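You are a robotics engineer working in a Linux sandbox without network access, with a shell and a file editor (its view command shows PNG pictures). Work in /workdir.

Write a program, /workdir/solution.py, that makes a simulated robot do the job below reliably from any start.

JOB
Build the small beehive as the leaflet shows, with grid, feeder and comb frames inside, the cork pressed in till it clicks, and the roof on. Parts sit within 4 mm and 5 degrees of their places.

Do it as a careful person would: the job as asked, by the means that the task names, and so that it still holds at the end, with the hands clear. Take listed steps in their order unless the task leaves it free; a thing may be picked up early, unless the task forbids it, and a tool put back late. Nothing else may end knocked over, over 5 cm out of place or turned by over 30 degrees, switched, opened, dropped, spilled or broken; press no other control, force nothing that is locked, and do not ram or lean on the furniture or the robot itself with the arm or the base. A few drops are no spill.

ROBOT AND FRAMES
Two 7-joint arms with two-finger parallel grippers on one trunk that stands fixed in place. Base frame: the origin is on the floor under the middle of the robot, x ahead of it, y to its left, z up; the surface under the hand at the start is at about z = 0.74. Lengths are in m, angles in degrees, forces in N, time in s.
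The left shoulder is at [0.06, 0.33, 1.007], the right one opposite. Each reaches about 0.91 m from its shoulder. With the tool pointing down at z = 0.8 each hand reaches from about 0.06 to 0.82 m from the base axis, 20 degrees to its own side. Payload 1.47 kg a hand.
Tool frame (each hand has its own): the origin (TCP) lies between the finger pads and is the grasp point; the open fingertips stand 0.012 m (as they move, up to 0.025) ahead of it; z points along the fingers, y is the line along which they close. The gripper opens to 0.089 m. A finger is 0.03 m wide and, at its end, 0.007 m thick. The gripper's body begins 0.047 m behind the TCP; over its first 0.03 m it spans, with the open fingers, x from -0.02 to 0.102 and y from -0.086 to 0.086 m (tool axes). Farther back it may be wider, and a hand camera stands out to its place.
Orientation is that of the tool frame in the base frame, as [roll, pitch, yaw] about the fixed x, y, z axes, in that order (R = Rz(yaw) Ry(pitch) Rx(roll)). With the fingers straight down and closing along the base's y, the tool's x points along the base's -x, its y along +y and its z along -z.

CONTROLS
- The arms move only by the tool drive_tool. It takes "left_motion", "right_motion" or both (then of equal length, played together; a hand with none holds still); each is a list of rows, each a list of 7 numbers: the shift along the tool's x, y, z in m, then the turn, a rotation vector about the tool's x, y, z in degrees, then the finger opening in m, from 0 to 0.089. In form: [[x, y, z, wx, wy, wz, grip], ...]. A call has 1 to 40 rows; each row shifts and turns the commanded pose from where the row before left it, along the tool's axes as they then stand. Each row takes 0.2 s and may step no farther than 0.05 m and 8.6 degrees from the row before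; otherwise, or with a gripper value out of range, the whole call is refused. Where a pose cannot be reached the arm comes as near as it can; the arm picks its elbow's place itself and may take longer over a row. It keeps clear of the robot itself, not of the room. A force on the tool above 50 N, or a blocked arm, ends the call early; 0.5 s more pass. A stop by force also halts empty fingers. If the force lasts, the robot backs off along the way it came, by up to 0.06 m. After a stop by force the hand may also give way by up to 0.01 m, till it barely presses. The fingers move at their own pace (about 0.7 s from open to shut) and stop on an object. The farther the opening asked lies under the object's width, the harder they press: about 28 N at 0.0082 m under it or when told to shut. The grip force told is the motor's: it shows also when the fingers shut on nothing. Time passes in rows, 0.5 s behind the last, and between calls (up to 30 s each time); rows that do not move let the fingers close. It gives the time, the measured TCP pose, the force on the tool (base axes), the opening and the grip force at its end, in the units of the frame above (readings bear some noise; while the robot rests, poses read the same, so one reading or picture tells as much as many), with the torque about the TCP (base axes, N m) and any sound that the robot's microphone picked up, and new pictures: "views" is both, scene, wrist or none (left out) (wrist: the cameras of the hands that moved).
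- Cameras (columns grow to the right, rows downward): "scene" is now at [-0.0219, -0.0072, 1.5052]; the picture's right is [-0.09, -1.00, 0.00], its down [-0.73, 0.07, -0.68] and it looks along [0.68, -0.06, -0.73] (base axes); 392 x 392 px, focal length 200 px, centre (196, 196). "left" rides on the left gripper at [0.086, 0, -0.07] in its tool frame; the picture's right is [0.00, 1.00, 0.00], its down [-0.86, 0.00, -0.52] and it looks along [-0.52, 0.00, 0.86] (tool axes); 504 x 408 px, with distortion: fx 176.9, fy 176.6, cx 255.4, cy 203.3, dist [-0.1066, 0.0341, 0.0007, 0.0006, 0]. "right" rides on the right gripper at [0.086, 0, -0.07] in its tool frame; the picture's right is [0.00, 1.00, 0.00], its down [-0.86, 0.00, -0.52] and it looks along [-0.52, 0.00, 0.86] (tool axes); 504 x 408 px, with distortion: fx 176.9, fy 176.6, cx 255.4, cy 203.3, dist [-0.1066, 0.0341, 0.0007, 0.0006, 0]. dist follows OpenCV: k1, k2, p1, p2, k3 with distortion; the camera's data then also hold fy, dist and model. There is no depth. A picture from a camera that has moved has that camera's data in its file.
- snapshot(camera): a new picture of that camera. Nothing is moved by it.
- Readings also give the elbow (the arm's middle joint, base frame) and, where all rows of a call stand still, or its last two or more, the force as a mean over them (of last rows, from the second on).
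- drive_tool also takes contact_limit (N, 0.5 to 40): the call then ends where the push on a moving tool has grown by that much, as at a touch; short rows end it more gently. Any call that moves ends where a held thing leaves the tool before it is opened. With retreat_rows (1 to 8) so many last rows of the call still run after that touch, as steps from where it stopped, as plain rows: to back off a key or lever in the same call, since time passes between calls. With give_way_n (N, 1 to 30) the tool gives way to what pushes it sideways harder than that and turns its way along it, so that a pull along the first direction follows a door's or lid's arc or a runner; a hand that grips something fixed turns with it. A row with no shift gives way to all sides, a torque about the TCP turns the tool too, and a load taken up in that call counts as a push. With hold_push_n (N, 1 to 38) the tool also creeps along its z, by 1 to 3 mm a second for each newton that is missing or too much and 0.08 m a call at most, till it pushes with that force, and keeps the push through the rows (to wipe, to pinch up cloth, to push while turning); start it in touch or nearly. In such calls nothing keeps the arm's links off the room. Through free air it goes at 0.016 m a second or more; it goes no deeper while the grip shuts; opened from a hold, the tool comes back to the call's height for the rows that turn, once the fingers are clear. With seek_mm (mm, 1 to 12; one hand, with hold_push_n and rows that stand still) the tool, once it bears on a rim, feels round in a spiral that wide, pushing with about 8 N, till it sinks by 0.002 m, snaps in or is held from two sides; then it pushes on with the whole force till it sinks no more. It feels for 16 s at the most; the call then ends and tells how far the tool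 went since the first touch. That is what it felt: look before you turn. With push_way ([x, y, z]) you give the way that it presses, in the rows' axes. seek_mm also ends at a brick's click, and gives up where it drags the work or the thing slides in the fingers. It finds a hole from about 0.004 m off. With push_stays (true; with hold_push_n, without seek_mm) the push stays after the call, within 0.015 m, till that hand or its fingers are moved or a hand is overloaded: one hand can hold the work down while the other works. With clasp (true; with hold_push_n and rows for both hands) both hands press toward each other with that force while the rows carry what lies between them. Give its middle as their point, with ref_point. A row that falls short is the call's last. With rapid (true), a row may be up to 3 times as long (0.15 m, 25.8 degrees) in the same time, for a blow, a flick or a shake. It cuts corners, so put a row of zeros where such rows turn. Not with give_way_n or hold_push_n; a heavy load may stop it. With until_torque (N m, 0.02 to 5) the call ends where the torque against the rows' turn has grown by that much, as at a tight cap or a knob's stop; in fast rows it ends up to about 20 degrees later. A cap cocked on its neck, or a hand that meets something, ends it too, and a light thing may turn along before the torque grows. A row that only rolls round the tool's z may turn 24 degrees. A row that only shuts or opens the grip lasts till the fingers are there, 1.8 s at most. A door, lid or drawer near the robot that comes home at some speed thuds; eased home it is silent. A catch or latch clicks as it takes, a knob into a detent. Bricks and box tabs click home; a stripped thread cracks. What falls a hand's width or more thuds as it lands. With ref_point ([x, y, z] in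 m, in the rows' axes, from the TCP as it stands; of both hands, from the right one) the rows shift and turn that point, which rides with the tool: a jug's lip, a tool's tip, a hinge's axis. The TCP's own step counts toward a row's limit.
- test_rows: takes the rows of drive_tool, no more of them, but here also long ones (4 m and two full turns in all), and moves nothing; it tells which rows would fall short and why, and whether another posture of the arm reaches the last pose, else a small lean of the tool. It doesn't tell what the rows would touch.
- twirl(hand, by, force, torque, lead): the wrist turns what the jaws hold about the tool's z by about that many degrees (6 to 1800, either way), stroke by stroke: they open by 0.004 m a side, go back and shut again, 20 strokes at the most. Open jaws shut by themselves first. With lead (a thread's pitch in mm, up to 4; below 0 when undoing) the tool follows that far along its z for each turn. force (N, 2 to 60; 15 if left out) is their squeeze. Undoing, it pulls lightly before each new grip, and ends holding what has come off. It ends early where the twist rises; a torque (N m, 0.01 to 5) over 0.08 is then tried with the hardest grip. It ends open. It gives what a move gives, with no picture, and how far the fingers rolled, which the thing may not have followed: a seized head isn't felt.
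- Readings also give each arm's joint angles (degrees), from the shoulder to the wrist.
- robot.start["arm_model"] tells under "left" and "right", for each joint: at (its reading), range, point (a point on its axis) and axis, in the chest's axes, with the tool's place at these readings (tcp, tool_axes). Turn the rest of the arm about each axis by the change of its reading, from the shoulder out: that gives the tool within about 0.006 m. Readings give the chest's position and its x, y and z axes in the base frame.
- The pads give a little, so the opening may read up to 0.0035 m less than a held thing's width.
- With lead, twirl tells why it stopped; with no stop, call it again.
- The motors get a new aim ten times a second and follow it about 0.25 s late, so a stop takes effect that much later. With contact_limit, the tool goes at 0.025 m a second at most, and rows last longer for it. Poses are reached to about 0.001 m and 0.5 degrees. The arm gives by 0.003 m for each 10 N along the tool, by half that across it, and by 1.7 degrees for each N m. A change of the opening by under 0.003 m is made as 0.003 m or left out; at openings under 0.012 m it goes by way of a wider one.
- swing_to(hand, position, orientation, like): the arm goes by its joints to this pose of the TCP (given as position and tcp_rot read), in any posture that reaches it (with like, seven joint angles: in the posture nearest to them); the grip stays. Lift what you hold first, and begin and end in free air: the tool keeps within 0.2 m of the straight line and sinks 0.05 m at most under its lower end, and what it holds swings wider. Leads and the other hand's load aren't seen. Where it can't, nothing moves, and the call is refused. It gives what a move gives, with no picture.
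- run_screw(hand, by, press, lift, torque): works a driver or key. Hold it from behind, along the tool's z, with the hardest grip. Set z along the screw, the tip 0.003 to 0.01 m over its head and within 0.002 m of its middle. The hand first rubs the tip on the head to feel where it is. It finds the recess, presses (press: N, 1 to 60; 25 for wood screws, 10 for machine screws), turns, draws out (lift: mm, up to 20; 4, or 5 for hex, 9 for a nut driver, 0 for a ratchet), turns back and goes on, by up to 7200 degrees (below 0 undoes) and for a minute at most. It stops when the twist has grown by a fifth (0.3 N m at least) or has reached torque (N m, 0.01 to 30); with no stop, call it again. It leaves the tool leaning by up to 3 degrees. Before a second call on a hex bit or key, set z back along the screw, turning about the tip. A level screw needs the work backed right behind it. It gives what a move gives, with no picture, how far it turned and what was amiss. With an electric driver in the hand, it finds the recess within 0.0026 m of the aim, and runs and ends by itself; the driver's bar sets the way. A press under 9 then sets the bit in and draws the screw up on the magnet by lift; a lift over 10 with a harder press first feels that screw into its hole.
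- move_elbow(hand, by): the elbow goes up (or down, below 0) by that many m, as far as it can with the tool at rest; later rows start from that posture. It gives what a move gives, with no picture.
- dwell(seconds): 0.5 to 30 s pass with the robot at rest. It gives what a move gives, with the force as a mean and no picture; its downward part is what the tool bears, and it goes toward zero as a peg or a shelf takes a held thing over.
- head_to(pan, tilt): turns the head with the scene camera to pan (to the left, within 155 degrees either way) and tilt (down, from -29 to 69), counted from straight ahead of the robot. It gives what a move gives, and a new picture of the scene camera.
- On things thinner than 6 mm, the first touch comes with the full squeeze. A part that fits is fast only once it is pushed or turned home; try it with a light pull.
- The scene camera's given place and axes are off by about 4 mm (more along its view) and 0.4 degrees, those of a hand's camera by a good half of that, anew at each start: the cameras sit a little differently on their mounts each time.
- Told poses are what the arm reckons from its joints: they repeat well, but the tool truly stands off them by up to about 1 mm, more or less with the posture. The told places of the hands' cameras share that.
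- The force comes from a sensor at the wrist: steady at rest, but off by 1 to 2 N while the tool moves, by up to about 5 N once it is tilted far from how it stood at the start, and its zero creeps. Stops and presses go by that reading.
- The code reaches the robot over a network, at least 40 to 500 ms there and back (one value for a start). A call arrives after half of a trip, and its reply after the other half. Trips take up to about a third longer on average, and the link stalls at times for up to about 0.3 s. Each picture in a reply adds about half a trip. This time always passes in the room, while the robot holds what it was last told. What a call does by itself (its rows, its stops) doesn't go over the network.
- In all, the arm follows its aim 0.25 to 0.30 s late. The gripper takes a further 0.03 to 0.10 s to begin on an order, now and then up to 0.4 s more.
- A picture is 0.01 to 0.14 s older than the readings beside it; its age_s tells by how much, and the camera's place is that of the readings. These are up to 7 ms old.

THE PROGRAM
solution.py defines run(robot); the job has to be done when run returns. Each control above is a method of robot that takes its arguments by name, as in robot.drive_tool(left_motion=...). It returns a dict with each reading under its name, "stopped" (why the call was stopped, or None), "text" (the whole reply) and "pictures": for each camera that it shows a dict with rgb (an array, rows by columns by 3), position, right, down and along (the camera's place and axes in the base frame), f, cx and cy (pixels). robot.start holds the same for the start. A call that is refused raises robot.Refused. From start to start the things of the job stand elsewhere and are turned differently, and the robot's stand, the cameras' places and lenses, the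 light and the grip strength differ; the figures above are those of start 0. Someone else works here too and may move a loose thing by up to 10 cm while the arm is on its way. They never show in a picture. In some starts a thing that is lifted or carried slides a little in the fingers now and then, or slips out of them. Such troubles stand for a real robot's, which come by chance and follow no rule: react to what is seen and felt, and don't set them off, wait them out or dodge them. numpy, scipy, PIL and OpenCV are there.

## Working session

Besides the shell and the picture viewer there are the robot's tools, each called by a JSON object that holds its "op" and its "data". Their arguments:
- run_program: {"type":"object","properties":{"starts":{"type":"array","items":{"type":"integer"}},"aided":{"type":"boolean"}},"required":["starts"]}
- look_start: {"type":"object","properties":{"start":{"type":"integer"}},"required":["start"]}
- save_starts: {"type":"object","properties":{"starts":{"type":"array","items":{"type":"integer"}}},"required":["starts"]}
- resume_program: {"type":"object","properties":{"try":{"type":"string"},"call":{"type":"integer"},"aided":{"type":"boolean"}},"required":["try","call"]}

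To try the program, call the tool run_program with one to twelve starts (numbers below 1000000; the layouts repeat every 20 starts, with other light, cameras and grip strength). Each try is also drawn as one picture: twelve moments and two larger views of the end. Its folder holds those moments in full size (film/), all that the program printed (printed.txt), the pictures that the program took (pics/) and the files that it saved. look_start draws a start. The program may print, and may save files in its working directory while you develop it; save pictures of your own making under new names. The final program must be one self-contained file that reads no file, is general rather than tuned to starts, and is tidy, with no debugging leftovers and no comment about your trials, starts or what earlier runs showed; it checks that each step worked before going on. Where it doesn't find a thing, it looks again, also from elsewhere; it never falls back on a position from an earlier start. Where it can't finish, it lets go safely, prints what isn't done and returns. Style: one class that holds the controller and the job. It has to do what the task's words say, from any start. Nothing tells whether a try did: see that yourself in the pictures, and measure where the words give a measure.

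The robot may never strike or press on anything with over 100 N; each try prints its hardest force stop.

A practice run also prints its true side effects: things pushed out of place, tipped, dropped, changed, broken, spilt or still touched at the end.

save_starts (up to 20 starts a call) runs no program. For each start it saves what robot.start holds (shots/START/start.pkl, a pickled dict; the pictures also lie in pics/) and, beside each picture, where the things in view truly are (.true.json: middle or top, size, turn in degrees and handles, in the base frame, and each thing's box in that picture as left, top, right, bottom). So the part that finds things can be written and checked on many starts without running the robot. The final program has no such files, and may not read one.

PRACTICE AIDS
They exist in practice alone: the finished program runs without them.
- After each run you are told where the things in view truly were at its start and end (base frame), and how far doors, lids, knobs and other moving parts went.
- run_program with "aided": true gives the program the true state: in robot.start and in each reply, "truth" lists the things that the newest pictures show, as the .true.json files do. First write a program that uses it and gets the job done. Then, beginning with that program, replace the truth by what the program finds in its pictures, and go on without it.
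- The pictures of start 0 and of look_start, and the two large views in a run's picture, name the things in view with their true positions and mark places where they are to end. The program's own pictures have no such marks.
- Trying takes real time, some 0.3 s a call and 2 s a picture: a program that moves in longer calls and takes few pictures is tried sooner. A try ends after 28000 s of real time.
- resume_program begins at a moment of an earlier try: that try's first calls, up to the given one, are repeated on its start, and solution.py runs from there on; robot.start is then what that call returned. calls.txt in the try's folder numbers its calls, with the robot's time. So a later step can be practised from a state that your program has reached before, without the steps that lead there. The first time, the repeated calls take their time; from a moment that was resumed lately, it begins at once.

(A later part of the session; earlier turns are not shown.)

```bash
cd /workdir; grep -v '   \.' runs/010_start6/log.txt | grep -v plan.frame| cut -c1-250; grep -A32 'took gate' runs/010_start6/log.txt | grep '   \.' | head -30 | cut -c1-200
```

```text
[0 0s] STEP feeder cpu 0
[0 0s]  plan feeder 0.3 left w8 lean0 (-0.9 0.0 76.7 0.0 172.5 0.0)
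[4 388s]  m1 l | feeder 0.81 (0.5 1.2 0.0 0.0 0.0 -0.7)
[7 392s]  m2 l | feeder 0.19 (0.0 0.0 0.0 0.0 0.0 -0.0)
[7 392s] SETBACK the feeder is not where it was
[32 445s]  find m3 feeder True (394.5 23.2 782.0 -0.0 -0.0 -164.5) 0.84
[32 445s]  plan feeder 0.3 left w8 lean0 (0.9 -0.0 76.7 -179.6 0.0 11.8)
[35 454s]  m4 l | feeder 0.78 (-0.4 -0.9 0.0 0.0 0.0 0.2)
[38 458s]  m5 l | feeder 0.81 (-2.9 0.1 0.0 0.0 0.0 -0.0)
[40 461s]  took feeder w 0.008 force 28.4
[43 465s] REFUSED swing_to it found no way there; nothing moved
[43 465s] SETBACK swing_to was refused: it found no way there; nothing moved
[50 480s]  m6 lr | feeder 0.78 (1.0 -0.8 1.4 -0.4 -1.7 0.2) | hive 0.80 (0.4 1.0 0.0 0.0 0.0 -0.1)
[53 490s]  lower feeder from (-0.1 -0.1 94.2 -0.0 0.2 -0.1) to (0.3 1.0 1.6 0.1 0.2 0.4) F [-0.3, 0.2, -0.4]
[57 492s]  m7 lr | feeder 0.90 (2.9 -0.2 -1.7 -0.1 -0.6 0.4) | hive 0.81 (-0.5 -0.1 0.0 0.0 0.0 0.2)
[59 501s] INPLACE feeder True (2.7 1.0 -0.1 0.0 -0.4 0.5)
[59 501s] STEP frame 1 cpu 4
[64 514s]  m8 l | frame 1 1.00 (0.8 -0.0 0.0 0.0 0.0 0.0)
[67 517s]  m9 l | frame 1 0.93 (-0.3 -0.6 0.0 0.0 0.0 0.1)
[69 521s]  took frame 1 w 0.0156 force 27.7
[77 536s]  m10 lr | frame 1 0.77 (-1.2 -0.7 0.1 -0.5 0.7 -0.0) | hive 0.86 (0.0 -1.5 0.0 0.0 0.0 0.0)
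[77 536s]  m11 lr | yellow wall 0.83 (0.2 0.1 -0.0 0.0 -0.0 0.0) | blue wall 0.86 (-0.1 0.2 -0.0 -0.1 -0.0 0.0) | hive 0.88 (0.0 0.0 0.0 0.0 0.0 -0.0) | frame 1 0.77 (-0.0 -0.5 0.0 -0.4 0.0 -0.0)
[80 547s]  lower frame 1 from (0.3 -0.2 88.3 0.2 -0.0 0.2) to (-1.0 0.7 2.2 0.2 0.3 -0.2) F [0.0, -0.3, 1.1]
[83 548s]  m12 lr | frame 1 0.53 (-0.6 -0.1 0.8 -0.0 0.4 -0.0) | hive 0.78 (-0.1 0.5 0.0 0.0 0.0 -0.0)
[83 548s]  m13 lr | yellow wall 0.79 (0.5 0.1 0.0 -0.1 -0.0 -0.0) | blue wall 0.89 (0.4 -0.1 0.0 0.0 0.0 -0.0) | hive 0.78 (0.0 0.0 0.0 0.0 0.0 0.0) | frame 1 0.53 (-0.1 0.0 0.2 -0.0 0.0 0.0)
[86 551s]  lower frame 1 from (-0.0 0.5 5.0 0.1 -0.0 -0.0) to (-0.1 0.7 2.5 0.1 -0.0 -0.0) F [0.2, -0.2, 0.8]
[89 552s]  m14 lr | frame 1 0.57 (-0.8 -0.1 0.3 -0.1 0.6 -0.1) | hive 0.78 (0.1 -0.3 0.0 0.0 0.0 -0.0)
[89 552s]  m15 lr | yellow wall 0.81 (0.2 -0.0 0.0 -0.0 0.0 0.0) | blue wall 0.75 (0.2 -0.0 -0.0 0.0 0.0 -0.0) | hive 0.77 (0.0 0.0 0.0 0.0 0.0 0.0) | frame 1 0.57 (-0.1 0.0 0.2 -0.1 0.1 0.0)
[92 556s]  lower frame 1 from (-0.5 -0.4 5.0 -0.1 0.0 0.3) to (0.1 -0.1 2.4 -0.1 0.1 0.2) F [-0.2, 0.6, 0.9]
[95 557s]  m16 lr | frame 1 0.58 (-1.0 -0.1 1.3 -0.1 0.7 0.0) | hive 0.85 (-0.7 -0.8 0.0 0.0 0.0 -0.0)
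[95 557s]  m17 lr | yellow wall 0.67 (0.1 -0.3 0.0 0.1 0.0 0.1) | blue wall 0.88 (0.1 0.1 -0.0 0.0 -0.0 -0.0) | hive 0.84 (0.0 -0.0 0.0 0.0 0.0 0.0) | frame 1 0.56 (0.2 -0.1 0.2 -0.1 0.0 0.0)
[98 561s]  lower frame 1 from (0.4 -0.4 5.5 -0.2 -0.1 -0.2) to (-1.9 0.7 2.1 0.2 0.6 -0.1) F [-0.1, 0.0, 1.6]
[101 562s]  m18 lr | frame 1 0.52 (-0.8 -0.1 0.2 -0.1 0.6 -0.0) | hive 0.80 (0.7 1.2 0.0 0.0 0.0 0.1)
[101 562s]  m19 lr | yellow wall 0.76 (-1.3 0.0 0.0 -0.1 -0.0 0.1) | blue wall 0.79 (-0.2 -0.0 0.0 -0.0 -0.0 -0.1) | hive 0.83 (0.0 -0.0 0.0 0.0 0.0 -0.0) | frame 1 0.53 (-0.1 -0.0 0.3 -0.1 0.0 0.0)
[104 566s]  lower frame 1 from (1.0 -0.3 4.8 0.0 -0.2 -0.3) to (-1.7 0.6 1.8 0.0 0.4 0.2) F [0.0, -0.3, 1.3]
[108 569s]  m20 lr | frame 1 0.71 (-0.0 0.0 -0.7 -0.1 -0.1 0.1) | hive 0.83 (-0.1 -0.3 0.0 0.0 0.0 -0.1)
[110 577s] INPLACE frame 1 True (-0.5 -0.1 1.0 -0.0 0.4 0.1)
[110 577s] STEP frame 2 cpu 10
[115 590s]  m21 l | frame 2 1.00 (-1.0 1.5 0.0 0.0 0.0 -0.1)
[118 594s]  m22 l | frame 2 0.93 (0.7 0.2 0.0 0.0 0.0 0.0)
[120 598s]  took frame 2 w 0.0156 force 27.7
[128 617s]  m23 lr | frame 2 0.75 (1.3 0.4 0.4 0.3 0.2 -0.0) | hive 0.84 (0.2 -0.3 0.0 0.0 0.0 -0.0)
[128 617s]  m24 lr | yellow wall 0.72 (0.4 -0.1 0.0 0.0 0.0 0.1) | blue wall 0.74 (0.3 0.2 0.0 0.0 -0.0 0.0) | hive 0.85 (0.0 -0.0 0.0 0.0 0.0 -0.0) | frame 2 0.76 (-0.0 0.1 0.2 0.1 -0.0 0.0)
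[131 628s]  lower frame 2 from (0.0 -0.3 88.2 -0.1 0.1 0.5) to (0.6 0.2 1.8 0.0 -0.2 -0.0) F [0.1, -0.5, 1.3]
[135 631s]  m25 lr | frame 2 0.90 (-0.2 0.2 -0.4 0.0 0.1 0.0) | hive 0.84 (-0.1 -0.1 0.0 0.0 0.0 0.0)
[137 638s] INPLACE frame 2 True (-0.0 0.8 1.5 0.1 -0.1 -0.3)
[137 638s] STEP frame 3 cpu 12
[142 647s]  m26 l | frame 3 1.00 (0.5 -0.2 0.0 0.0 0.0 -0.0)
[145 651s]  m27 l | frame 3 0.93 (0.4 0.4 0.0 0.0 0.0 0.0)
[147 655s]  took frame 3 w 0.0156 force 28.0
[155 670s]  m28 lr | frame 3 0.76 (-2.2 -0.4 0.4 -0.3 1.2 -0.1) | hive 0.83 (0.3 0.2 0.0 0.0 0.0 -0.0)
[155 670s]  m29 lr | yellow wall 0.54 (-0.1 -0.1 0.0 -0.0 0.0 0.1) | blue wall 0.71 (0.7 0.0 -0.0 -0.0 -0.0 -0.1) | hive 0.84 (0.0 0.0 0.0 0.0 0.0 0.0) | frame 3 0.78 (0.0 -0.5 0.3 -0.4 0.0 -0.0)
[158 681s]  lower frame 3 from (-0.2 0.9 87.8 0.4 0.0 0.1) to (-0.4 -0.1 2.2 -0.2 0.1 0.1) F [0.6, -0.2, 1.5]
[161 682s]  m30 lr | frame 3 0.63 (-0.8 -0.2 0.6 -0.1 0.6 0.0) | hive 0.61 (0.2 -0.5 0.0 0.0 0.0 0.1)
[161 682s]  m31 lr | yellow wall 0.68 (0.3 -0.2 0.0 -0.0 -0.0 -0.1) | blue wall 0.74 (0.8 -0.2 -0.0 0.1 0.0 0.0) | hive 0.61 (0.0 0.0 0.0 0.0 0.0 0.0) | frame 3 0.62 (0.0 0.0 0.1 -0.1 0.0 -0.0)
[164 686s]  lower frame 3 from (-0.0 -0.0 5.0 0.0 -0.4 -0.2) to (0.0 0.0 2.1 0.0 0.0 -0.2) F [0.2, -0.4, 1.8]
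[167 687s]  m32 lr | frame 3 0.64 (-1.6 -0.2 1.1 -0.1 1.1 0.0) | hive 0.63 (-0.3 0.3 0.0 0.0 0.0 0.0)
[167 687s]  m33 lr | yellow wall 0.61 (0.2 -0.1 0.0 -0.0 -0.0 -0.1) | blue wall 0.70 (0.6 -0.2 0.0 0.1 -0.0 -0.1) | hive 0.63 (0.0 0.0 0.0 0.0 0.0 -0.0) | frame 3 0.63 (-0.0 0.0 0.0 -0.1 0.0 -0.0)
[170 692s]  lower frame 3 from (-1.2 -0.2 8.8 -0.1 0.2 0.2) to (0.2 -1.2 1.8 -0.2 0.0 0.2) F [0.3, 0.2, 1.2]
[174 695s]  m34 lr | frame 3 0.90 (0.7 0.3 0.2 -0.1 0.1 0.3) | hive 0.81 (-0.0 -0.2 0.0 0.0 0.0 -0.1)
[176 702s] INPLACE frame 3 True (1.6 0.8 2.0 -0.3 0.1 -0.4)
[176 702s] STEP gate cpu 15
[176 702s]  plan gate 4.4 left w44 lean0 (0.0 14.3 47.9 85.5 85.5 -57.1) right w18 lean0 (-0.0 -24.6 76.8 -123.4 123.4 8.1)
[181 714s]  m35 l | gate 1.00 (1.2 -0.7 -0.2 -1.4 0.1 -0.9)
[184 717s]  m36 l | gate 1.00 (0.0 1.0 0.5 2.7 0.0 -0.3)
[186 722s]  took gate w 0.0439 force 27.6
[189 728s]   ! heard: thud / stopped (left hand): the held thing left the tool; the commanded pose is now the measured one ['heard']
[189 728s] SETBACK the gate has left the fingers
[214 777s]  find m37 gate True (498.2 71.2 765.6 -49.9 -93.4 53.5) 0.91
[214 777s]  plan gate inf
[214 777s] SETBACK there is no way to move the gate
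[214 777s] END ['yellow wall', 'blue wall', 'white wall 1', 'white wall 2', 'grid', 'feeder', 'frame 1', 'frame 2', 'frame 3'] cpu 22
[187 723s]    . drive l 1 {'contact_limit': 15} [0.6078, 0.4426, 0.7875] F [-0.1, -0.5, 0.7] M [0.09, 0.01, -0.01] w 0.0439
[188 726s]    . drive l 10  [0.6076, 0.4431, 1.06] F [0.1, -0.4, 0.5] M [0.09, 0.04, -0.01] w 0.0439
[189 728s]    . swing l 0  [0.5725, 0.2002, 1.0621] F [0.0, -2.3, 1.4] M [0.22, -0.06, -0.09] w 0.0
[190 729s]    . drive l 1  [0.5729, 0.2031, 1.0622] F [0.3, -0.5, 1.3] M [0.07, -0.02, -0.03] w 0.008
[191 731s]    . drive l 1  [0.5729, 0.2031, 1.0622] F [0.2, -0.5, 1.4] M [0.06, -0.03, -0.02] w 0.0888
[192 735s]    . swing l 0  [0.3, 0.5201, 1.0595] F [0.1, -0.6, 0.8] M [0.1, 0.04, -0.01] w 0.0888
[195 743s]    . swing l 0  [0.4201, 0.3996, 1.0002] F [-0.2, -0.7, 0.9] M [0.12, -0.02, -0.01] w 0.0888
[197 745s]    . swing l 0  [0.6001, 0.3601, 1.0003] F [-0.1, -0.7, 1.3] M [0.13, 0.0, 0.01] w 0.0888
[199 747s]    . swing l 0  [0.5797, 0.0497, 0.9998] F [0.0, -0.1, 0.9] M [0.03, 0.03, 0.0] w 0.0888
[201 750s]    . swing l 0  [0.4201, 0.0198, 1.0001] F [0.0, -0.6, 1.0] M [0.1, 0.02, 0.0] w 0.0888
[203 753s]    . drive l 10  [0.4197, 0.0204, 1.06] F [-0.1, -0.7, 0.5] M [0.12, 0.0, -0.01] w 0.0888
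[204 757s]    . swing l 0  [0.2996, 0.5203, 1.0604] F [0.1, -0.7, 0.8] M [0.12, 0.03, -0.01] w 0.0888
[205 762s]    . swing r 0  [0.4199, -0.4002, 1.0001] F [-0.5, 0.1, 0.3] M [-0.01, -0.06, -0.01] w 0.0883
[207 765s]    . swing r 0  [0.6003, -0.3595, 0.9993] F [-0.6, 0.1, 0.2] M [-0.01, -0.08, 0.0] w 0.0883
[209 767s]    . swing r 0  [0.5799, -0.049, 1.0001] F [-0.7, 0.2, 0.2] M [-0.01, -0.1, 0.0] w 0.0883
[211 770s]    . swing r 0  [0.4194, -0.0196, 0.9995] F [-0.5, 0.4, 0.2] M [-0.05, -0.06, 0.0] w 0.0883
[213 773s]    . drive r 10  [0.4199, -0.0202, 1.0605] F [-0.8, 0.3, -0.2] M [-0.04, -0.1, -0.01] w 0.0883
[214 777s]    . swing r 0  [0.3002, -0.5202, 1.0595] F [-0.7, -0.1, 0.2] M [0.02, -0.08, 0.0] w 0.0883
```

```bash
cd /workdir; ls; ls runs dev src; cat src/p1_geo.py
```

```text
dev
pics
runs
shots
solution.py
src
start0
view
dev:
ba.py
base.py
build.sh
col1.py
col2.py
col3.py
cols.pkl
e1.py
e2.py
e3.py
e4.py
e5.py
ed.py
hook.py
lay.py
m1.py
m2.pkl
m2.py
m2v.py
m3.pkl
m3.py
m4.py
m5.py
mv.py
t1.py
t2.py
t3.py
t4.py
t5.py
t6.py
tr.py
vis.py

runs:
002_start1
003_start6
004_start1
004_start10
004_start13
004_start6
005_start1
006_start18
007_start11
007_start19
007_start2
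007_start4
007_start9
008_start6
009_start6
010_start6

src:
p1_geo.py
p2_vision.py
p3_plan.py
p4_job.py
"""Builds the small beehive in the order of its leaflet.

Every thing is a set of boxes and cylinders.  Things are found by colour and outline, then
measured by fitting their edges to the pictures of the hand cameras, which are calibrated on the
way.  Grips are planned against that model, with a hand-over where one hand cannot do the move.
Poses are 4 x 4 matrices in metres; the tables of shapes are in millimetres.
"""
import collections
import functools
import itertools

import cv2
import numpy as np
from scipy.spatial.transform import Rotation

MM = 0.001
TABLE = 0.74
HANDS = ("left", "right")
OTHER = {"left": "right", "right": "left"}
SIDE = {"left": 1, "right": -1}
WIDE_OPEN = 0.089


# ---------------------------------------------------------------------------------------- poses

def shift(x=0.0, y=0.0, z=0.0):
    pose = np.eye(4)
    pose[:3, 3] = x, y, z
    return pose


def turn(axis, degrees):
    pose = np.eye(4)
    pose[:3, :3] = Rotation.from_euler(axis, degrees, degrees=True).as_matrix()
    return pose


def spot(x, y, z, yaw=0):
    """A level pose given in millimetres and degrees."""
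    return shift(x * MM, y * MM, z * MM) @ turn("z", yaw)


def nudge(step):
    """The pose for a shift (m) and a rotation vector (rad)."""
    pose = shift(*step[:3])
    pose[:3, :3] = cv2.Rodrigues(np.array(step[3:], float))[0]
    return pose


inverse = np.linalg.inv


def apply(pose, points):
    return points @ pose[:3, :3].T + pose[:3, 3]


def length(vectors):
    return np.linalg.norm(vectors, axis=-1)


def unit(vectors):
    return vectors / (length(vectors)[..., None] + 1e-12)


def distance(first, second):
    return length(first[:3, 3] - second[:3, 3])


def angle_between(first, second):
    return np.degrees(Rotation.from_matrix(first[:3, :3].T @ second[:3, :3]).magnitude())


def pointing_down(x, y, z, yaw=0):
    """A tool pose with the fingers down; at yaw 0 the camera is on the robot's side."""
    return shift(x, y, z) @ turn("z", yaw) @ turn("y", 180)


def between(start, end, step):
    """Poses along the straight way to `end`, at most `step` and 6 degrees apart."""
    way = end[:3, 3] - start[:3, 3]
    rotation = Rotation.from_matrix(start[:3, :3].T @ end[:3, :3]).as_rotvec()
    count = int(max(length(way) / step, np.degrees(length(rotation)) / 6)) + 1
    return [shift(*way * share) @ start @ nudge([0, 0, 0, *rotation * share])
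            for share in np.arange(1, count + 1) / count]


# --------------------------------------------------------------------------------------- shapes

def box(material, *limits):
    return material, np.sort(np.reshape(limits, (3, 2))) * MM, False


def cylinder(material, x, radius, low, high):
    return material, np.array([[x - radius, x + radius], [-radius, radius], [low, high]]) * MM, True


def long_wall(material, inward):
    teeth = ((-94.5, -77), (-59, -41), (-23, -5), (13, 94.5))
    return ([box(material, -94.5, 94.5, -4, 4, 0, 80)]
            + [box(material, *tooth, -4, 4, 80, 90) for tooth in teeth]
            + [box("pine", x, x + 4, 4 * inward, 9 * inward, 16, 88) for x in (28.5, 40.5)])


SHAPES = {
    "hive": [box("pine", -115, 115, -75, 75, 0, 15), box("yellow", -80, 0, -105, -75, 0, 14.5)]
    + [box("pine", a * x0, a * x1, b * y0, b * y1, 15, 135) for a in (1, -1) for b in (1, -1)
       for x0, x1, y0, y1 in ((96, 115, 56, 75), (89, 96, 66.5, 75), (89, 97.5, 49, 57.5),
                              (106.5, 115, 49, 56))],
    "rack": [box("walnut", -150, 150, -165, 165, 0, 15), box("walnut", -114, -106, 86, 98, 15, 63)]
    + [box("walnut", x - half, x + half, y + s * slot, y + s * (slot + 6), 15, 26) for s in (1, -1)
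       for x, y, half, slot in ((40, 70, 83, 4.4), (40, 135, 83, 4.4), (74, 0, 55, 4.4),
                                (-74, 0, 55, 4.4), (-74, -66, 55, 3.6), (74, -66, 50, 5.4),
                                (74, -132, 50, 5.4), (-74, -132, 50, 5.4), (-110, 110, 23, 2.4))],
    "leaflet": [box("white", -210, 210, -3, 0, 3, 304)],
    "yellow wall": long_wall("yellow", 1)
    + [box("metal", -40 + s * x, -40 + s * 27.7, *y, 14, 39.5) for s in (1, -1)
       for x, y in ((23.8, (-9, -4)), (17.6, (-11, -9)))],
    "blue wall": long_wall("blue", -1),
    "white wall": [box("white", -55, 55, -4, 4, 0, 90)],
    "grid": [box("red", -57, 57, -3, 3, 0, 89)],
    "frame": [box("lath", -66, 66, -8, 8, 74, 82), box("comb", -50, 50, -3, 3, 6, 74),
              box("lath", -50, 50, -5, 5, 0, 6)]
    + [box("lath", s * 50, s * 56, -5, 5, 0, 74) for s in (1, -1)],
    "feeder": [box("white", -25, 25, -4, 4, 46, 84), box("white", -27, 27, -47, 47, 0, 3)]
    + [box("white", *limits, 3, 60) for s in (1, -1)
       for limits in ((24 * s, 27 * s, -47, 47), (-24, 24, 44 * s, 47 * s))],
    "gate": [box("green", -22, 22, -1.8, 1.8, 0, 66), box("green", -9, 9, -22, -1.8, 48, 66)],
    "cover": [cylinder("walnut", 0, 11, 8, 26), box("ply", -105.7, 105.7, -47.7, 47.7, 0, 8),
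              cylinder("table", 70, 11, 8, 8.1)]
    + [box("ply", -87.7, 87.7, s * 47.7, s * 65.7, 0, 8) for s in (1, -1)],
    "cork": [cylinder("cork", 0, 14.5, 8, 24), cylinder("cork", 0, 10.5, 0, 8)],
    "roof": [box("walnut", -55, 55, -9, 9, 50, 70), box("roofing", -125, 125, -85, 85, 0, 50)],
}

# Where the panels stand on the rack, and where each part belongs on the hive floor, step by step.
SLOTS = {"yellow wall": (40, 70), "blue wall": (40, 135), "white wall 1": (74, 0),
         "white wall 2": (-74, 0), "grid": (-74, -66), "frame 1": (74, -66),
         "frame 2": (74, -132), "frame 3": (-74, -132)}
PLACES = {"yellow wall": spot(0, -62, 15), "blue wall": spot(0, 62, 15),
          "white wall 1": spot(102, 0, 15, 90), "white wall 2": spot(-102, 0, 15, 90),
          "grid": spot(36.5, 0, 15, 90), "feeder": spot(69.5, 0, 15),
          "frame 1": spot(4, 0, 21, 90), "frame 2": spot(-32, 0, 21, 90),
          "frame 3": spot(-68, 0, 21, 90), "gate": spot(-40, -68.5, 15),
          "cover": spot(0, 0, 105), "cork": spot(70, 0, 105), "roof": spot(0, 0, 95)}


def kind(name):
    return name.rstrip(" 123")


# The full rack is found by the upper parts of its coloured panels.
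SHAPES["panels"] = [(material, np.array([limits[0] + x * MM, limits[1] + y * MM, [0.06, 0.102]]),
                     False)
                    for name, (x, y) in SLOTS.items()
                    for material, limits, _ in SHAPES[kind(name)][:1]
                    if material in ("blue", "yellow", "red")]


def contains(boxes, points):
    """For each point and each box, whether the point lies inside."""
    return ((points[:, None] > boxes[..., 0]) & (points[:, None] < boxes[..., 1])).all(2)


def corners(boxes):
    return boxes[:, np.arange(3), list(itertools.product((0, 1), repeat=3))]


def solid_edges(limits, is_round):
    """Rows of point, direction and the two outward normals along the edges of one solid."""
    axes, rows = np.eye(3), []
    if is_round:
        radius = np.ptp(limits[0]) / 2
        for angle, end in itertools.product(np.radians(np.arange(0, 360, 9)), (0, 1)):
            out = np.array([np.cos(angle), np.sin(angle), 0])
            point = np.append(limits[:2].mean(1), limits[2, end]) + radius * out
            rows.append([point, np.cross(axes[2], out), out, axes[2] * (2 * end - 1)])
        return np.array(rows)
    for a, end_b, end_c in itertools.product(range(3), (0, 1), (0, 1)):
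        b, c = (a + 1) % 3, (a + 2) % 3
        count = int(np.clip(np.ptp(limits[a]) / (2.5 * MM), 1, 32))
        for along in np.linspace(*limits[a], count + 2)[1:-1]:
            point = along * axes[a] + limits[b, end_b] * axes[b] + limits[c, end_c] * axes[c]
            rows.append([point, axes[a], axes[b] * (2 * end_b - 1), axes[c] * (2 * end_c - 1)])
    return np.array(rows)


def skin(boxes, count=256):
    """Points spread evenly over the outer faces: their places, normals, boxes and area each."""
    sizes = np.ptp(boxes, axis=2)
    areas = np.repeat(sizes.prod(1)[:, None] / sizes, 2).cumsum()
    draws = np.arange(1, count + 1)[:, None] * np.array([0.8567, 0.7339, 0.6287, 0.5386]) % 1
    owner, axis, end = np.unravel_index(np.searchsorted(areas, draws[:, 0] * areas[-1]),
                                        boxes.shape)
    points = boxes[owner, :, 0] + draws[:, 1:] * sizes[owner]
    points[np.arange(count), axis] = boxes[owner, axis, end]
    normals = np.eye(3)[axis] * (2 * end - 1)[:, None]
    outer = ~contains(boxes, points + 0.05 * MM * normals).any(1)
    return points[outer], normals[outer], owner[outer], areas[-1] / count


@functools.lru_cache(None)
def model(name):
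    """A thing's boxes, skin and sharp outer edges, in its own frame."""
    materials, boxes, rounds = (np.array(column) for column in zip(*SHAPES[kind(name)]))
    cores = boxes.copy()
    cores[rounds, :2] = boxes[rounds, :2] * 0.7 + boxes[rounds, :2].mean(2, keepdims=True) * 0.3
    edges = []
    for material, limits, is_round in zip(materials, boxes, rounds):
        rows = solid_edges(limits, is_round)
        points, first, second = rows[:, 0], rows[:, 2] * 0.4 * MM, rows[:, 3] * 0.4 * MM
        alike = cores[materials == material]
        edges.append(rows[~(contains(alike, points + first - second).any(1)
                            | contains(alike, points - first + second).any(1)
                            | contains(cores, points + first + second).any(1))])
    points = corners(boxes).reshape(-1, 3)
    return {"materials": materials, "boxes": boxes, "rounds": rounds, "cores": cores,
            "edges": np.vstack(edges), "skin": skin((boxes + cores) / 2), "corners": points,
            "middle": (points.min(0) + points.max(0)) / 2, "size": np.ptp(points, axis=0)}


def middle(name, pose):
    return apply(pose, model(name)["middle"])


def fingertip(opening):
    """How far the fingertips stand ahead of the TCP; they swing on links of 55 mm."""
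    return np.sqrt(0.055 ** 2 - (opening / 2 - 0.009) ** 2) - 0.030


def hand_boxes(opening):
    """Fingers, links, body, wrist and, last, the camera with its strut, in the tool frame."""
    pad, tip = opening / 2 / MM, fingertip(opening) / MM
    limits = [(-x, x, s * (pad + inner), s * (pad + outer), tip - back, tip - front)
              for x, inner, outer, front, back in ((15, 0, 7, 0, 9), (15, 0, 13, 9, 42),
                                                   (13, 2, 28, 42, 60), (13, 2, 50, 54, 95))
              for s in (1, -1)]
    limits += [(-23, 23, -53, 53, -60, -47), (-30, 30, -53, 53, -95, -60),
               (-38, 38, -53, 53, -175, -95), (-55, -30, -16, 16, -117, -77),
               (-45, 45, -45, 45, -290, -175), (30, 80, -6, 6, -122, -85),
               (70, 108, -14, 14, -95, -60)]
    return np.sort(np.reshape(limits, (-1, 3, 2))) * MM


def gap(poses, boxes, other_pose, other_boxes):
    """For each pose of a body, how far it stays from another one (separating axes)."""
    poses = inverse(other_pose) @ np.reshape(poses, (-1, 4, 4))
    gaps = []
    for chunk in np.array_split(poses, len(poses) // 200 + 1):
        own = chunk[:, :3, :3].transpose(0, 2, 1)
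        fixed = np.broadcast_to(np.eye(3), own.shape)
        crossed = np.cross(own[:, :, None], fixed[:, None]).reshape(-1, 9, 3) + 1e-9
        axes = np.concatenate([own, fixed, unit(crossed)], axis=1)
        local = axes @ chunk[:, :3, :3]
        first = local @ boxes.mean(2).T + axes @ chunk[:, :3, 3:]
        second = axes @ other_boxes.mean(2).T
        first_half = np.abs(local) @ np.ptp(boxes, axis=2).T / 2
        second_half = np.abs(axes) @ np.ptp(other_boxes, axis=2).T / 2
        apart = (np.abs(first[..., None] - second[:, :, None])
                 - first_half[..., None] - second_half[:, :, None])
        gaps.append(apart.max(1).min((1, 2)))
    return np.concatenate(gaps)


def bounds(boxes):
    return np.stack([boxes[..., 0].min(0), boxes[..., 1].max(0)], axis=1)[None]


def clearance(poses, boxes, bodies):
    """For each pose of a body, its gap to the nearest of the (pose, boxes) in `bodies`."""
    poses = np.reshape(poses, (-1, 4, 4))
    least = np.ones(len(poses))
    for pose, others in bodies:
        gaps = gap(poses, bounds(boxes), pose, bounds(others))
        near = gaps < 0.06
        gaps[near] = gap(poses[near], boxes, pose, others)
        least = np.minimum(least, gaps)
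    return least


def hidden(eye, points, bodies):
    """Which of the points have one of the bodies between them and the eye."""
    blocked = np.zeros(len(points), bool)
    for pose, boxes in bodies:
        origin = apply(inverse(pose), eye)
        rays = (points - eye) @ pose[:3, :3] + 1e-12
        hits = np.flatnonzero(~blocked)
        for limits in (bounds(boxes), boxes):
            cuts = (limits - origin[:, None]) / rays[hits, None, :, None]
            enter = np.minimum(cuts[..., 0], cuts[..., 1]).max(2)
            leave = np.maximum(cuts[..., 0], cuts[..., 1]).min(2)
            hits = hits[((enter < leave) & (enter < 1) & (leave > 0)).any(1)]
        blocked[hits] = True
    return blocked
```

```bash
cd /workdir; cat src/p2_vision.py
```

```text
# --------------------------------------------------------------------------------------- vision

# Typical values and spreads of log(red / green), log(green / blue) and log(brightest channel).
COLOURS = {
    "blue": ((-0.38, -0.26, 4.6), (0.13, 0.13, 0.5)),
    "comb": ((0.42, 1.0, 4.8), (0.12, 0.25, 0.35)),
    "cork": ((0.3, 0.43, 5.0), (0.08, 0.09, 0.5)),
    "green": ((-0.65, 0.6, 4.8), (0.2, 0.2, 0.5)),
    "lath": ((0.1, 0.3, 5.35), (0.08, 0.12, 0.3)),
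    "metal": ((0.2, 0.35, 4.3), (0.15, 0.25, 0.5)),
    "pine": ((0.15, 0.4, 5.2), (0.08, 0.13, 0.35)),
    "ply": ((0.25, 0.47, 5.25), (0.08, 0.08, 0.25)),
    "red": ((1.1, 0.29, 4.7), (0.3, 0.2, 0.55)),
    "roofing": ((-0.32, 0.53, 4.3), (0.09, 0.12, 0.5)),
    "walnut": ((0.3, 0.31, 4.4), (0.07, 0.09, 0.42)),
    "white": ((0.05, 0.13, 5.15), (0.08, 0.11, 0.33)),
    "yellow": ((0.2, 0.95, 5.2), (0.11, 0.22, 0.35)),
    "table": ((-0.04, 0.03, 4.05), (0.07, 0.07, 0.4)),
    "fingers": ((0.0, 0.08, 3.0), (0.1, 0.1, 0.4)),
    "plaster": ((-0.04, 0.2, 4.6), (0.05, 0.06, 0.35)),
    "tiles": ((0.52, 0.36, 4.4), (0.08, 0.08, 0.5)),
}


def make_view(camera, picture, hands):
    """A picture with its lens, its told camera pose and the hands that may hide things in it."""
    left, _, right = np.linalg.svd(
        np.column_stack([picture["right"], picture["down"], picture["along"]]))
    told = shift(*picture["position"])
    told[:3, :3] = left @ right
    return {"camera": camera, "pose": told, "hands": hands,
            "image": cv2.GaussianBlur(np.asarray(picture["rgb"], np.float32), (0, 0), 0.6),
            "focal": np.array([picture["f"], picture.get("fy", picture["f"])]),
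            "centre": np.array([picture["cx"], picture["cy"]]) - 0.5,
            "distortion": picture.get("dist", np.zeros(5))}


def project(view, points):
    """Pixels of points in the base frame; what lies behind the camera falls far outside."""
    local = (points - view["pose"][:3, 3]) @ view["pose"][:3, :3]
    depth = np.maximum(local[..., 2], 0.002)
    x, y = local[..., 0] / depth, local[..., 1] / depth
    k1, k2, p1, p2, k3 = view["distortion"]
    square = np.minimum(x * x + y * y, 4.0)
    radial = 1 + square * (k1 + square * (k2 + square * k3))
    radial += 2 * (p1 * np.clip(y, -2, 2) + p2 * np.clip(x, -2, 2))
    return (np.stack([x * radial + p2 * square, y * radial + p1 * square], axis=-1)
            * view["focal"] + view["centre"])


def in_picture(view, pixels, border=5):
    return ((pixels > border) & (pixels < np.array(view["image"].shape[1::-1]) - border)).all(-1)


def sample(image, pixels):
    flat = pixels.reshape(len(pixels), -1, 2).astype(np.float32)
    values = cv2.remap(image, flat, None, cv2.INTER_CUBIC, borderMode=cv2.BORDER_REPLICATE)
    return values.reshape(pixels.shape[:-1] + image.shape[2:])


def opaque(poses):
    return [(pose, model(name)["cores"]) for name, pose in poses.items()]


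def visible(view, points, poses):
    shown = in_picture(view, project(view, points))
    shown[shown] = ~hidden(view["pose"][:3, 3], points[shown], opaque(poses) + view["hands"])
    return shown


def visible_edges(view, name, poses):
    """The edge rows of a thing that this view should show."""
    edges = model(name)["edges"]
    points = apply(poses[name], edges[:, 0] + 0.3 * MM * (edges[:, 2] + edges[:, 3]))
    towards = unit(apply(inverse(poses[name]), view["pose"][:3, 3]) - edges[:, :1])
    facing = ((towards * edges[:, 2:]).sum(2) > 0.12).any(1)
    return edges[facing][visible(view, points[facing], poses)]


def match_edges(view, edges, pose, span):
    """Seeks a step in colour across each edge, up to `span` pixels away.

    Gives the points, how their pixels move across the edge as they move, and each step's
    distance and weight.
    """
    points = apply(pose, edges[:, 0])
    pixels = project(view, points)
    motion = (project(view, points[:, None] + 1e-5 * np.eye(3)) - pixels[:, None]) / 1e-5
    run = np.einsum("ni,nij->nj", edges[:, 1] @ pose[:3, :3].T, motion)
    along = unit(run)
    across = along[:, ::-1] * [1, -1]
    offsets = np.arange(-span - 1, span + 1.1, 0.5)
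    profile = sample(view["image"], pixels[:, None, None]
                     + offsets[:, None, None] * across[:, None, None]
                     + np.array([[-1], [0], [1]]) * along[:, None, None]).mean(2)
    steps = length(profile[:, 2:] - profile[:, :-2])
    before, step, after = steps[:, :-2], steps[:, 1:-1], steps[:, 2:]
    strength = np.clip((step - 6) / 24, 0, 1) * (step > before) * (step >= after)
    best = np.arange(len(edges)), (strength * np.exp(-(offsets[2:-2] / span) ** 2)).argmax(1)
    refined = (before - after)[best] / np.minimum((before - 2 * step + after)[best], -1e-6) / 4
    weight = strength[best] * np.minimum(length(run) * 2.5 * MM, 1)
    return (points, np.einsum("nij,nj->ni", motion, across),
            offsets[2:-2][best[1]] + np.clip(refined, -0.5, 0.5), weight)


def levers(frame, points, slopes):
    """How the pixels move for shifts along and turns about the axes of a frame."""
    return np.hstack([slopes @ frame[:3, :3],
                      np.cross(points - frame[:3, 3], slopes) @ frame[:3, :3]])


def fit_edges(views, poses, loose, cameras, spans):
    """Moves things and cameras until the things' edges lie on those in the views.

    `loose` lists (names, frame, spread): things that move as one, and how far they may be
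    off along and about the axes of that frame.  `cameras` gives that spread for the cameras
    that may be off.  Returns the new poses and a correction for each of these cameras.
    """
    spread = np.concatenate([group[2] for group in loose] + list(cameras.values()))
    state = np.zeros((len(loose) + len(cameras), 6))
    slots = {camera: len(loose) + i for i, camera in enumerate(cameras)}

    def moved():
        return {**poses, **{name: frame @ nudge(step) @ inverse(frame) @ poses[name]
                            for (names, frame, _), step in zip(loose, state) for name in names}}

    seen = {}
    for turn_number, span in enumerate(spans):
        now, rows, misses, weights = moved(), [], [], []
        for number, view in enumerate(views):
            slot = slots.get(view["camera"])
            if slot is not None:
                view = {**view, "pose": view["pose"] @ nudge(state[slot])}
            for index, (names, frame, _) in enumerate(loose):
                for name in names:
                    if turn_number % 3 == 0:
                        seen[number, name] = visible_edges(view, name, now)
                    if not len(seen[number, name]):
                        continue
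                    points, slopes, miss, weight = match_edges(view, seen[number, name],
                                                               now[name], span)
                    row = np.zeros((len(points), *state.shape))
                    row[:, index] = levers(frame @ shift(*state[index, :3]), points, slopes)
                    if slot is not None:
                        row[:, slot] = -levers(view["pose"], points, slopes)
                    rows.append(row.reshape(len(points), -1))
                    misses.append(miss)
                    weights.append(weight)
        if not rows:
            break
        rows, weights = np.vstack(rows), np.concatenate(weights)
        wanted = np.concatenate(misses) + rows @ state.ravel()
        for scale in (span / 2, span / 3, span / 5, span / 5):
            trust = weights / (1 + ((wanted - rows @ state.ravel()) / scale) ** 2)
            weighted = (rows * spread).T * trust
            state = (spread * np.linalg.solve(weighted @ (rows * spread) + np.eye(len(spread)),
                                              weighted @ wanted)).reshape(state.shape)
    return moved(), {camera: nudge(state[slot]) for camera, slot in slots.items()}


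def spread(shifts, turns):
    """How far a pose may be off, from millimetres and degrees."""
    return np.append(np.broadcast_to(shifts, 3) * MM, np.radians(np.broadcast_to(turns, 3)))


def likeness(view):
    """For each material and pixel, from -1 to 1, how well the colour suits the material."""
    if "likeness" not in view:
        logs = np.log(np.maximum(view["image"], 0) + 12)
        features = [logs[..., 0] - logs[..., 1], logs[..., 1] - logs[..., 2], logs.max(2)]
        misfit = np.array([sum(((feature - mean) / width) ** 2 / 2 + float(np.log(width / 0.15))
                               for feature, mean, width in zip(features, *colour))
                           for colour in COLOURS.values()])
        view["likeness"] = np.clip(1.5 - (misfit - np.minimum(misfit.min(0), 6)) / 1.5,
                                   -1, 1).astype(np.float16)
    return view["likeness"]


def layers(materials):
    return np.array([list(COLOURS).index(material) for material in materials])


def outline(view, pose, boxes):
    """The pixels that a body covers."""
    mask = np.zeros(view["image"].shape[:2], np.uint8)
    points = corners(boxes)
    points = ((points[:, :, None] + points[:, None]) / 2).reshape(len(boxes), -1, 3)
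    for pixels in np.clip(project(view, apply(pose, points)), -9000, 9000):
        if in_picture(view, pixels, -40).any():
            cv2.fillConvexPoly(mask, cv2.convexHull(np.round(pixels).astype(np.int32)), 1)
    return cv2.dilate(mask, np.ones((3, 3))) > 0


def evidence(view, known):
    """The likeness, less what the hands hide and what the known things explain."""
    like = likeness(view)
    explained = np.zeros(like.shape[1:], bool)
    for name, pose in known.items():
        layer = layers(model(name)["materials"])
        for index in set(layer):
            explained |= outline(view, pose, model(name)["boxes"][layer == index]) & (
                (like[index] > -0.5) | (name == "leaflet"))
    gain = np.where(explained, np.minimum(like, 0) / 4, like)
    for body in view["hands"]:
        gain[:, outline(view, *body)] = 0
    gain[:, [0, -1]] = gain[:, :, [0, -1]] = 0
    return gain


def colour_scores(views, gains, name, poses, count=None):
    """For each pose, the area (m^2) over which the thing would show in its own colours."""
    points, normals, owner, area = model(name)["skin"]
    layer = layers(model(name)["materials"])[owner[:count]]
    turned = poses[:, :3, :3].transpose(0, 2, 1)
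    points, normals = points[:count] @ turned + poses[:, None, :3, 3], normals[:count] @ turned
    scores = np.zeros(len(poses))
    for view, gain in zip(views, gains):
        facing = np.maximum((unit(view["pose"][:3, 3] - points) * normals).sum(2), 0)
        pixels = np.clip(project(view, points) + 0.5, 0, np.array(gain.shape[:0:-1]) - 1).astype(int)
        scores += (facing * gain[layer, pixels[..., 1], pixels[..., 0]]).sum(1)
    return scores * area


def agreement(views, name, poses):
    """From 0 to 1, how well the views bear out a thing's pose; None if they hardly show it."""
    found = expected = 0.0
    colours = []
    points, normals, owner, _ = model(name)["skin"]
    points = apply(poses[name], points + 0.3 * MM * normals)
    layer = layers(model(name)["materials"])[owner]
    for view in views:
        edges = visible_edges(view, name, poses)
        if len(edges):
            _, _, miss, weight = match_edges(view, edges, poses[name], 2)
            found += ((np.abs(miss) < 1.2) & (weight > 0.1)).sum()
            expected += len(edges)
        facing = (unit(view["pose"][:3, 3] - points) * (normals @ poses[name][:3, :3].T)).sum(1)
        shown = (facing > 0.2) & visible(view, points, poses)
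        columns, rows = np.round(project(view, points[shown])).astype(int).T
        colours.extend(likeness(view)[layer[shown], rows, columns] > -0.9)
    if expected < 15 or len(colours) < 3:
        return None
    return found / expected * min(1.0, np.mean(colours) / 0.7)


def scatter(name, poses, count, shifts, degrees, upright, random):
    """`count` poses about each of the given ones, the first unchanged, none under the table."""
    steps = random.normal(size=(len(poses), count, 6)) * np.repeat([shifts, np.radians(degrees)], 3)
    steps[:, 0] = 0
    steps = steps.reshape(-1, 6) * ([1, 1, 0, 0, 0, 1] if upright else 1)
    poses, centre = np.repeat(poses, count, axis=0), model(name)["middle"]
    middles = poses[:, :3, :3] @ centre + poses[:, :3, 3] + steps[:, :3]
    poses[:, :3, :3] = Rotation.from_rotvec(steps[:, 3:]).as_matrix() @ poses[:, :3, :3]
    poses[:, :3, 3] = middles - poses[:, :3, :3] @ centre
    if not upright:
        lowest = (poses[:, 2, :3] @ model(name)["corners"].T).min(1)
        poses[:, 2, 3] = np.maximum(poses[:, 2, 3], TABLE - lowest)
    return poses


def table_places(views, gains, step):
    """A grid of points over as much of the table as the views show."""
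    grid = np.stack(np.meshgrid(np.arange(0.18, 1.1, step), np.arange(-0.8, 0.8, step), [TABLE]),
                    axis=-1)[:, :, 0]
    votes = sum(sample(gain[layers(["table"])[0]].astype(np.float32), project(view, grid))
                for view, gain in zip(views, gains))
    bare = cv2.morphologyEx(np.uint8(votes > 0.5), cv2.MORPH_OPEN,
                            np.ones((int(0.05 / step) | 1,) * 2))
    if bare.any():
        cv2.fillConvexPoly(bare, cv2.convexHull(cv2.findNonZero(bare)), 1)
    return grid[bare > 0]


def likely_spots(views, gains, name, upright, random):
    """The few places on the table with most of a thing's colours about them."""
    size = np.sort(model(name)["size"])[1]
    places = table_places(views, gains, np.clip(size / 4, 0.008, 0.025))
    poses = np.tile(turn("x", -30 if name == "leaflet" else 0), (len(places), 1, 1))
    poses[:, :3, 3] = places
    if not upright:
        poses = np.vstack([shift(z=height) @ poses for height in (0, 0.05, 0.1)])
    tries = int(np.clip(size / 0.012, 1, 16))
    tried = scatter(name, poses, tries, 0, 180, upright, random)
    scores = np.concatenate([colour_scores(views, gains, name, chunk, 32)
                             for chunk in np.array_split(tried, len(tried) // 4000 + 1)])
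    scores = scores.reshape(-1, tries).mean(1)
    for _ in range(6):
        best = poses[scores.argmax()]
        yield best
        scores[length(poses[:, :2, 3] - best[:2, 3]) < max(0.7 * size, 0.05)] = -1


def search(views, name, known, upright, near=None):
    """Finds a thing on the table, or about the pose `near`.  Gives its agreement and pose."""
    random = np.random.default_rng(len(views))
    known = {other: pose for other, pose in known.items() if other != name}
    gains = [evidence(view, known) for view in views]
    size = np.sort(model(name)["size"])[1]
    lenient = [np.maximum(gain, -0.1) for gain in gains]
    freedom = spread((5, 5, 0), (0, 0, 5)) if upright else spread(5, 10)
    centre = shift(*model(name)["skin"][0].mean(0))
    flips = [np.eye(4)] + [centre @ turn(axis, 180) @ inverse(centre)
                           for axis in ("" if name == "leaflet" else "z" if upright else "xyz")]

    def climb(poses, count, scales):
        for scale in scales:
            tried = scatter(name, poses, count, scale * size / 5, scale * 20, upright, random)
            scores = (colour_scores(views, lenient, name, tried, 96) if scale > 0.5
                      else colour_scores(views, gains, name, tried)).reshape(-1, count)
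            poses = tried.reshape(-1, count, 4, 4)[np.arange(len(scores)), scores.argmax(1)]
        return poses[np.argsort(-scores.max(1))]

    best = 0.0, 0.0, None
    for start in likely_spots(views, lenient, name, upright, random) if near is None else [near]:
        poses = scatter(name, start[None], 1500, size / 4, 180, upright, random)
        poses = poses[np.argsort(-colour_scores(views, lenient, name, poses, 96))]
        poses = climb(poses[:6 if upright else 16], 24, (1, 1, 0.7, 0.5, 0.3))
        poses = climb(np.array([poses[0] @ flip for flip in flips] + list(poses[1:len(flips)])),
                      24, (0.4, 0.3, 0.2, 0.15, 0.1, 0.05))
        for pose in poses:
            fitted, _ = fit_edges(views, {**known, name: pose},
                                  [([name], shift(*middle(name, pose)), freedom)], {}, (5, 3, 2))
            score = agreement(views, name, fitted) or 0.0
            area = colour_scores(views, gains, name, fitted[name][None])[0]
            if (score ** 3 * area > best[0]
                    and clearance(fitted[name], model(name)["cores"], opaque(known))[0] > -4 * MM):
                best = score ** 3 * area, score, fitted[name]
        if best[1] > 0.65:
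            break
    return best[1:]
```

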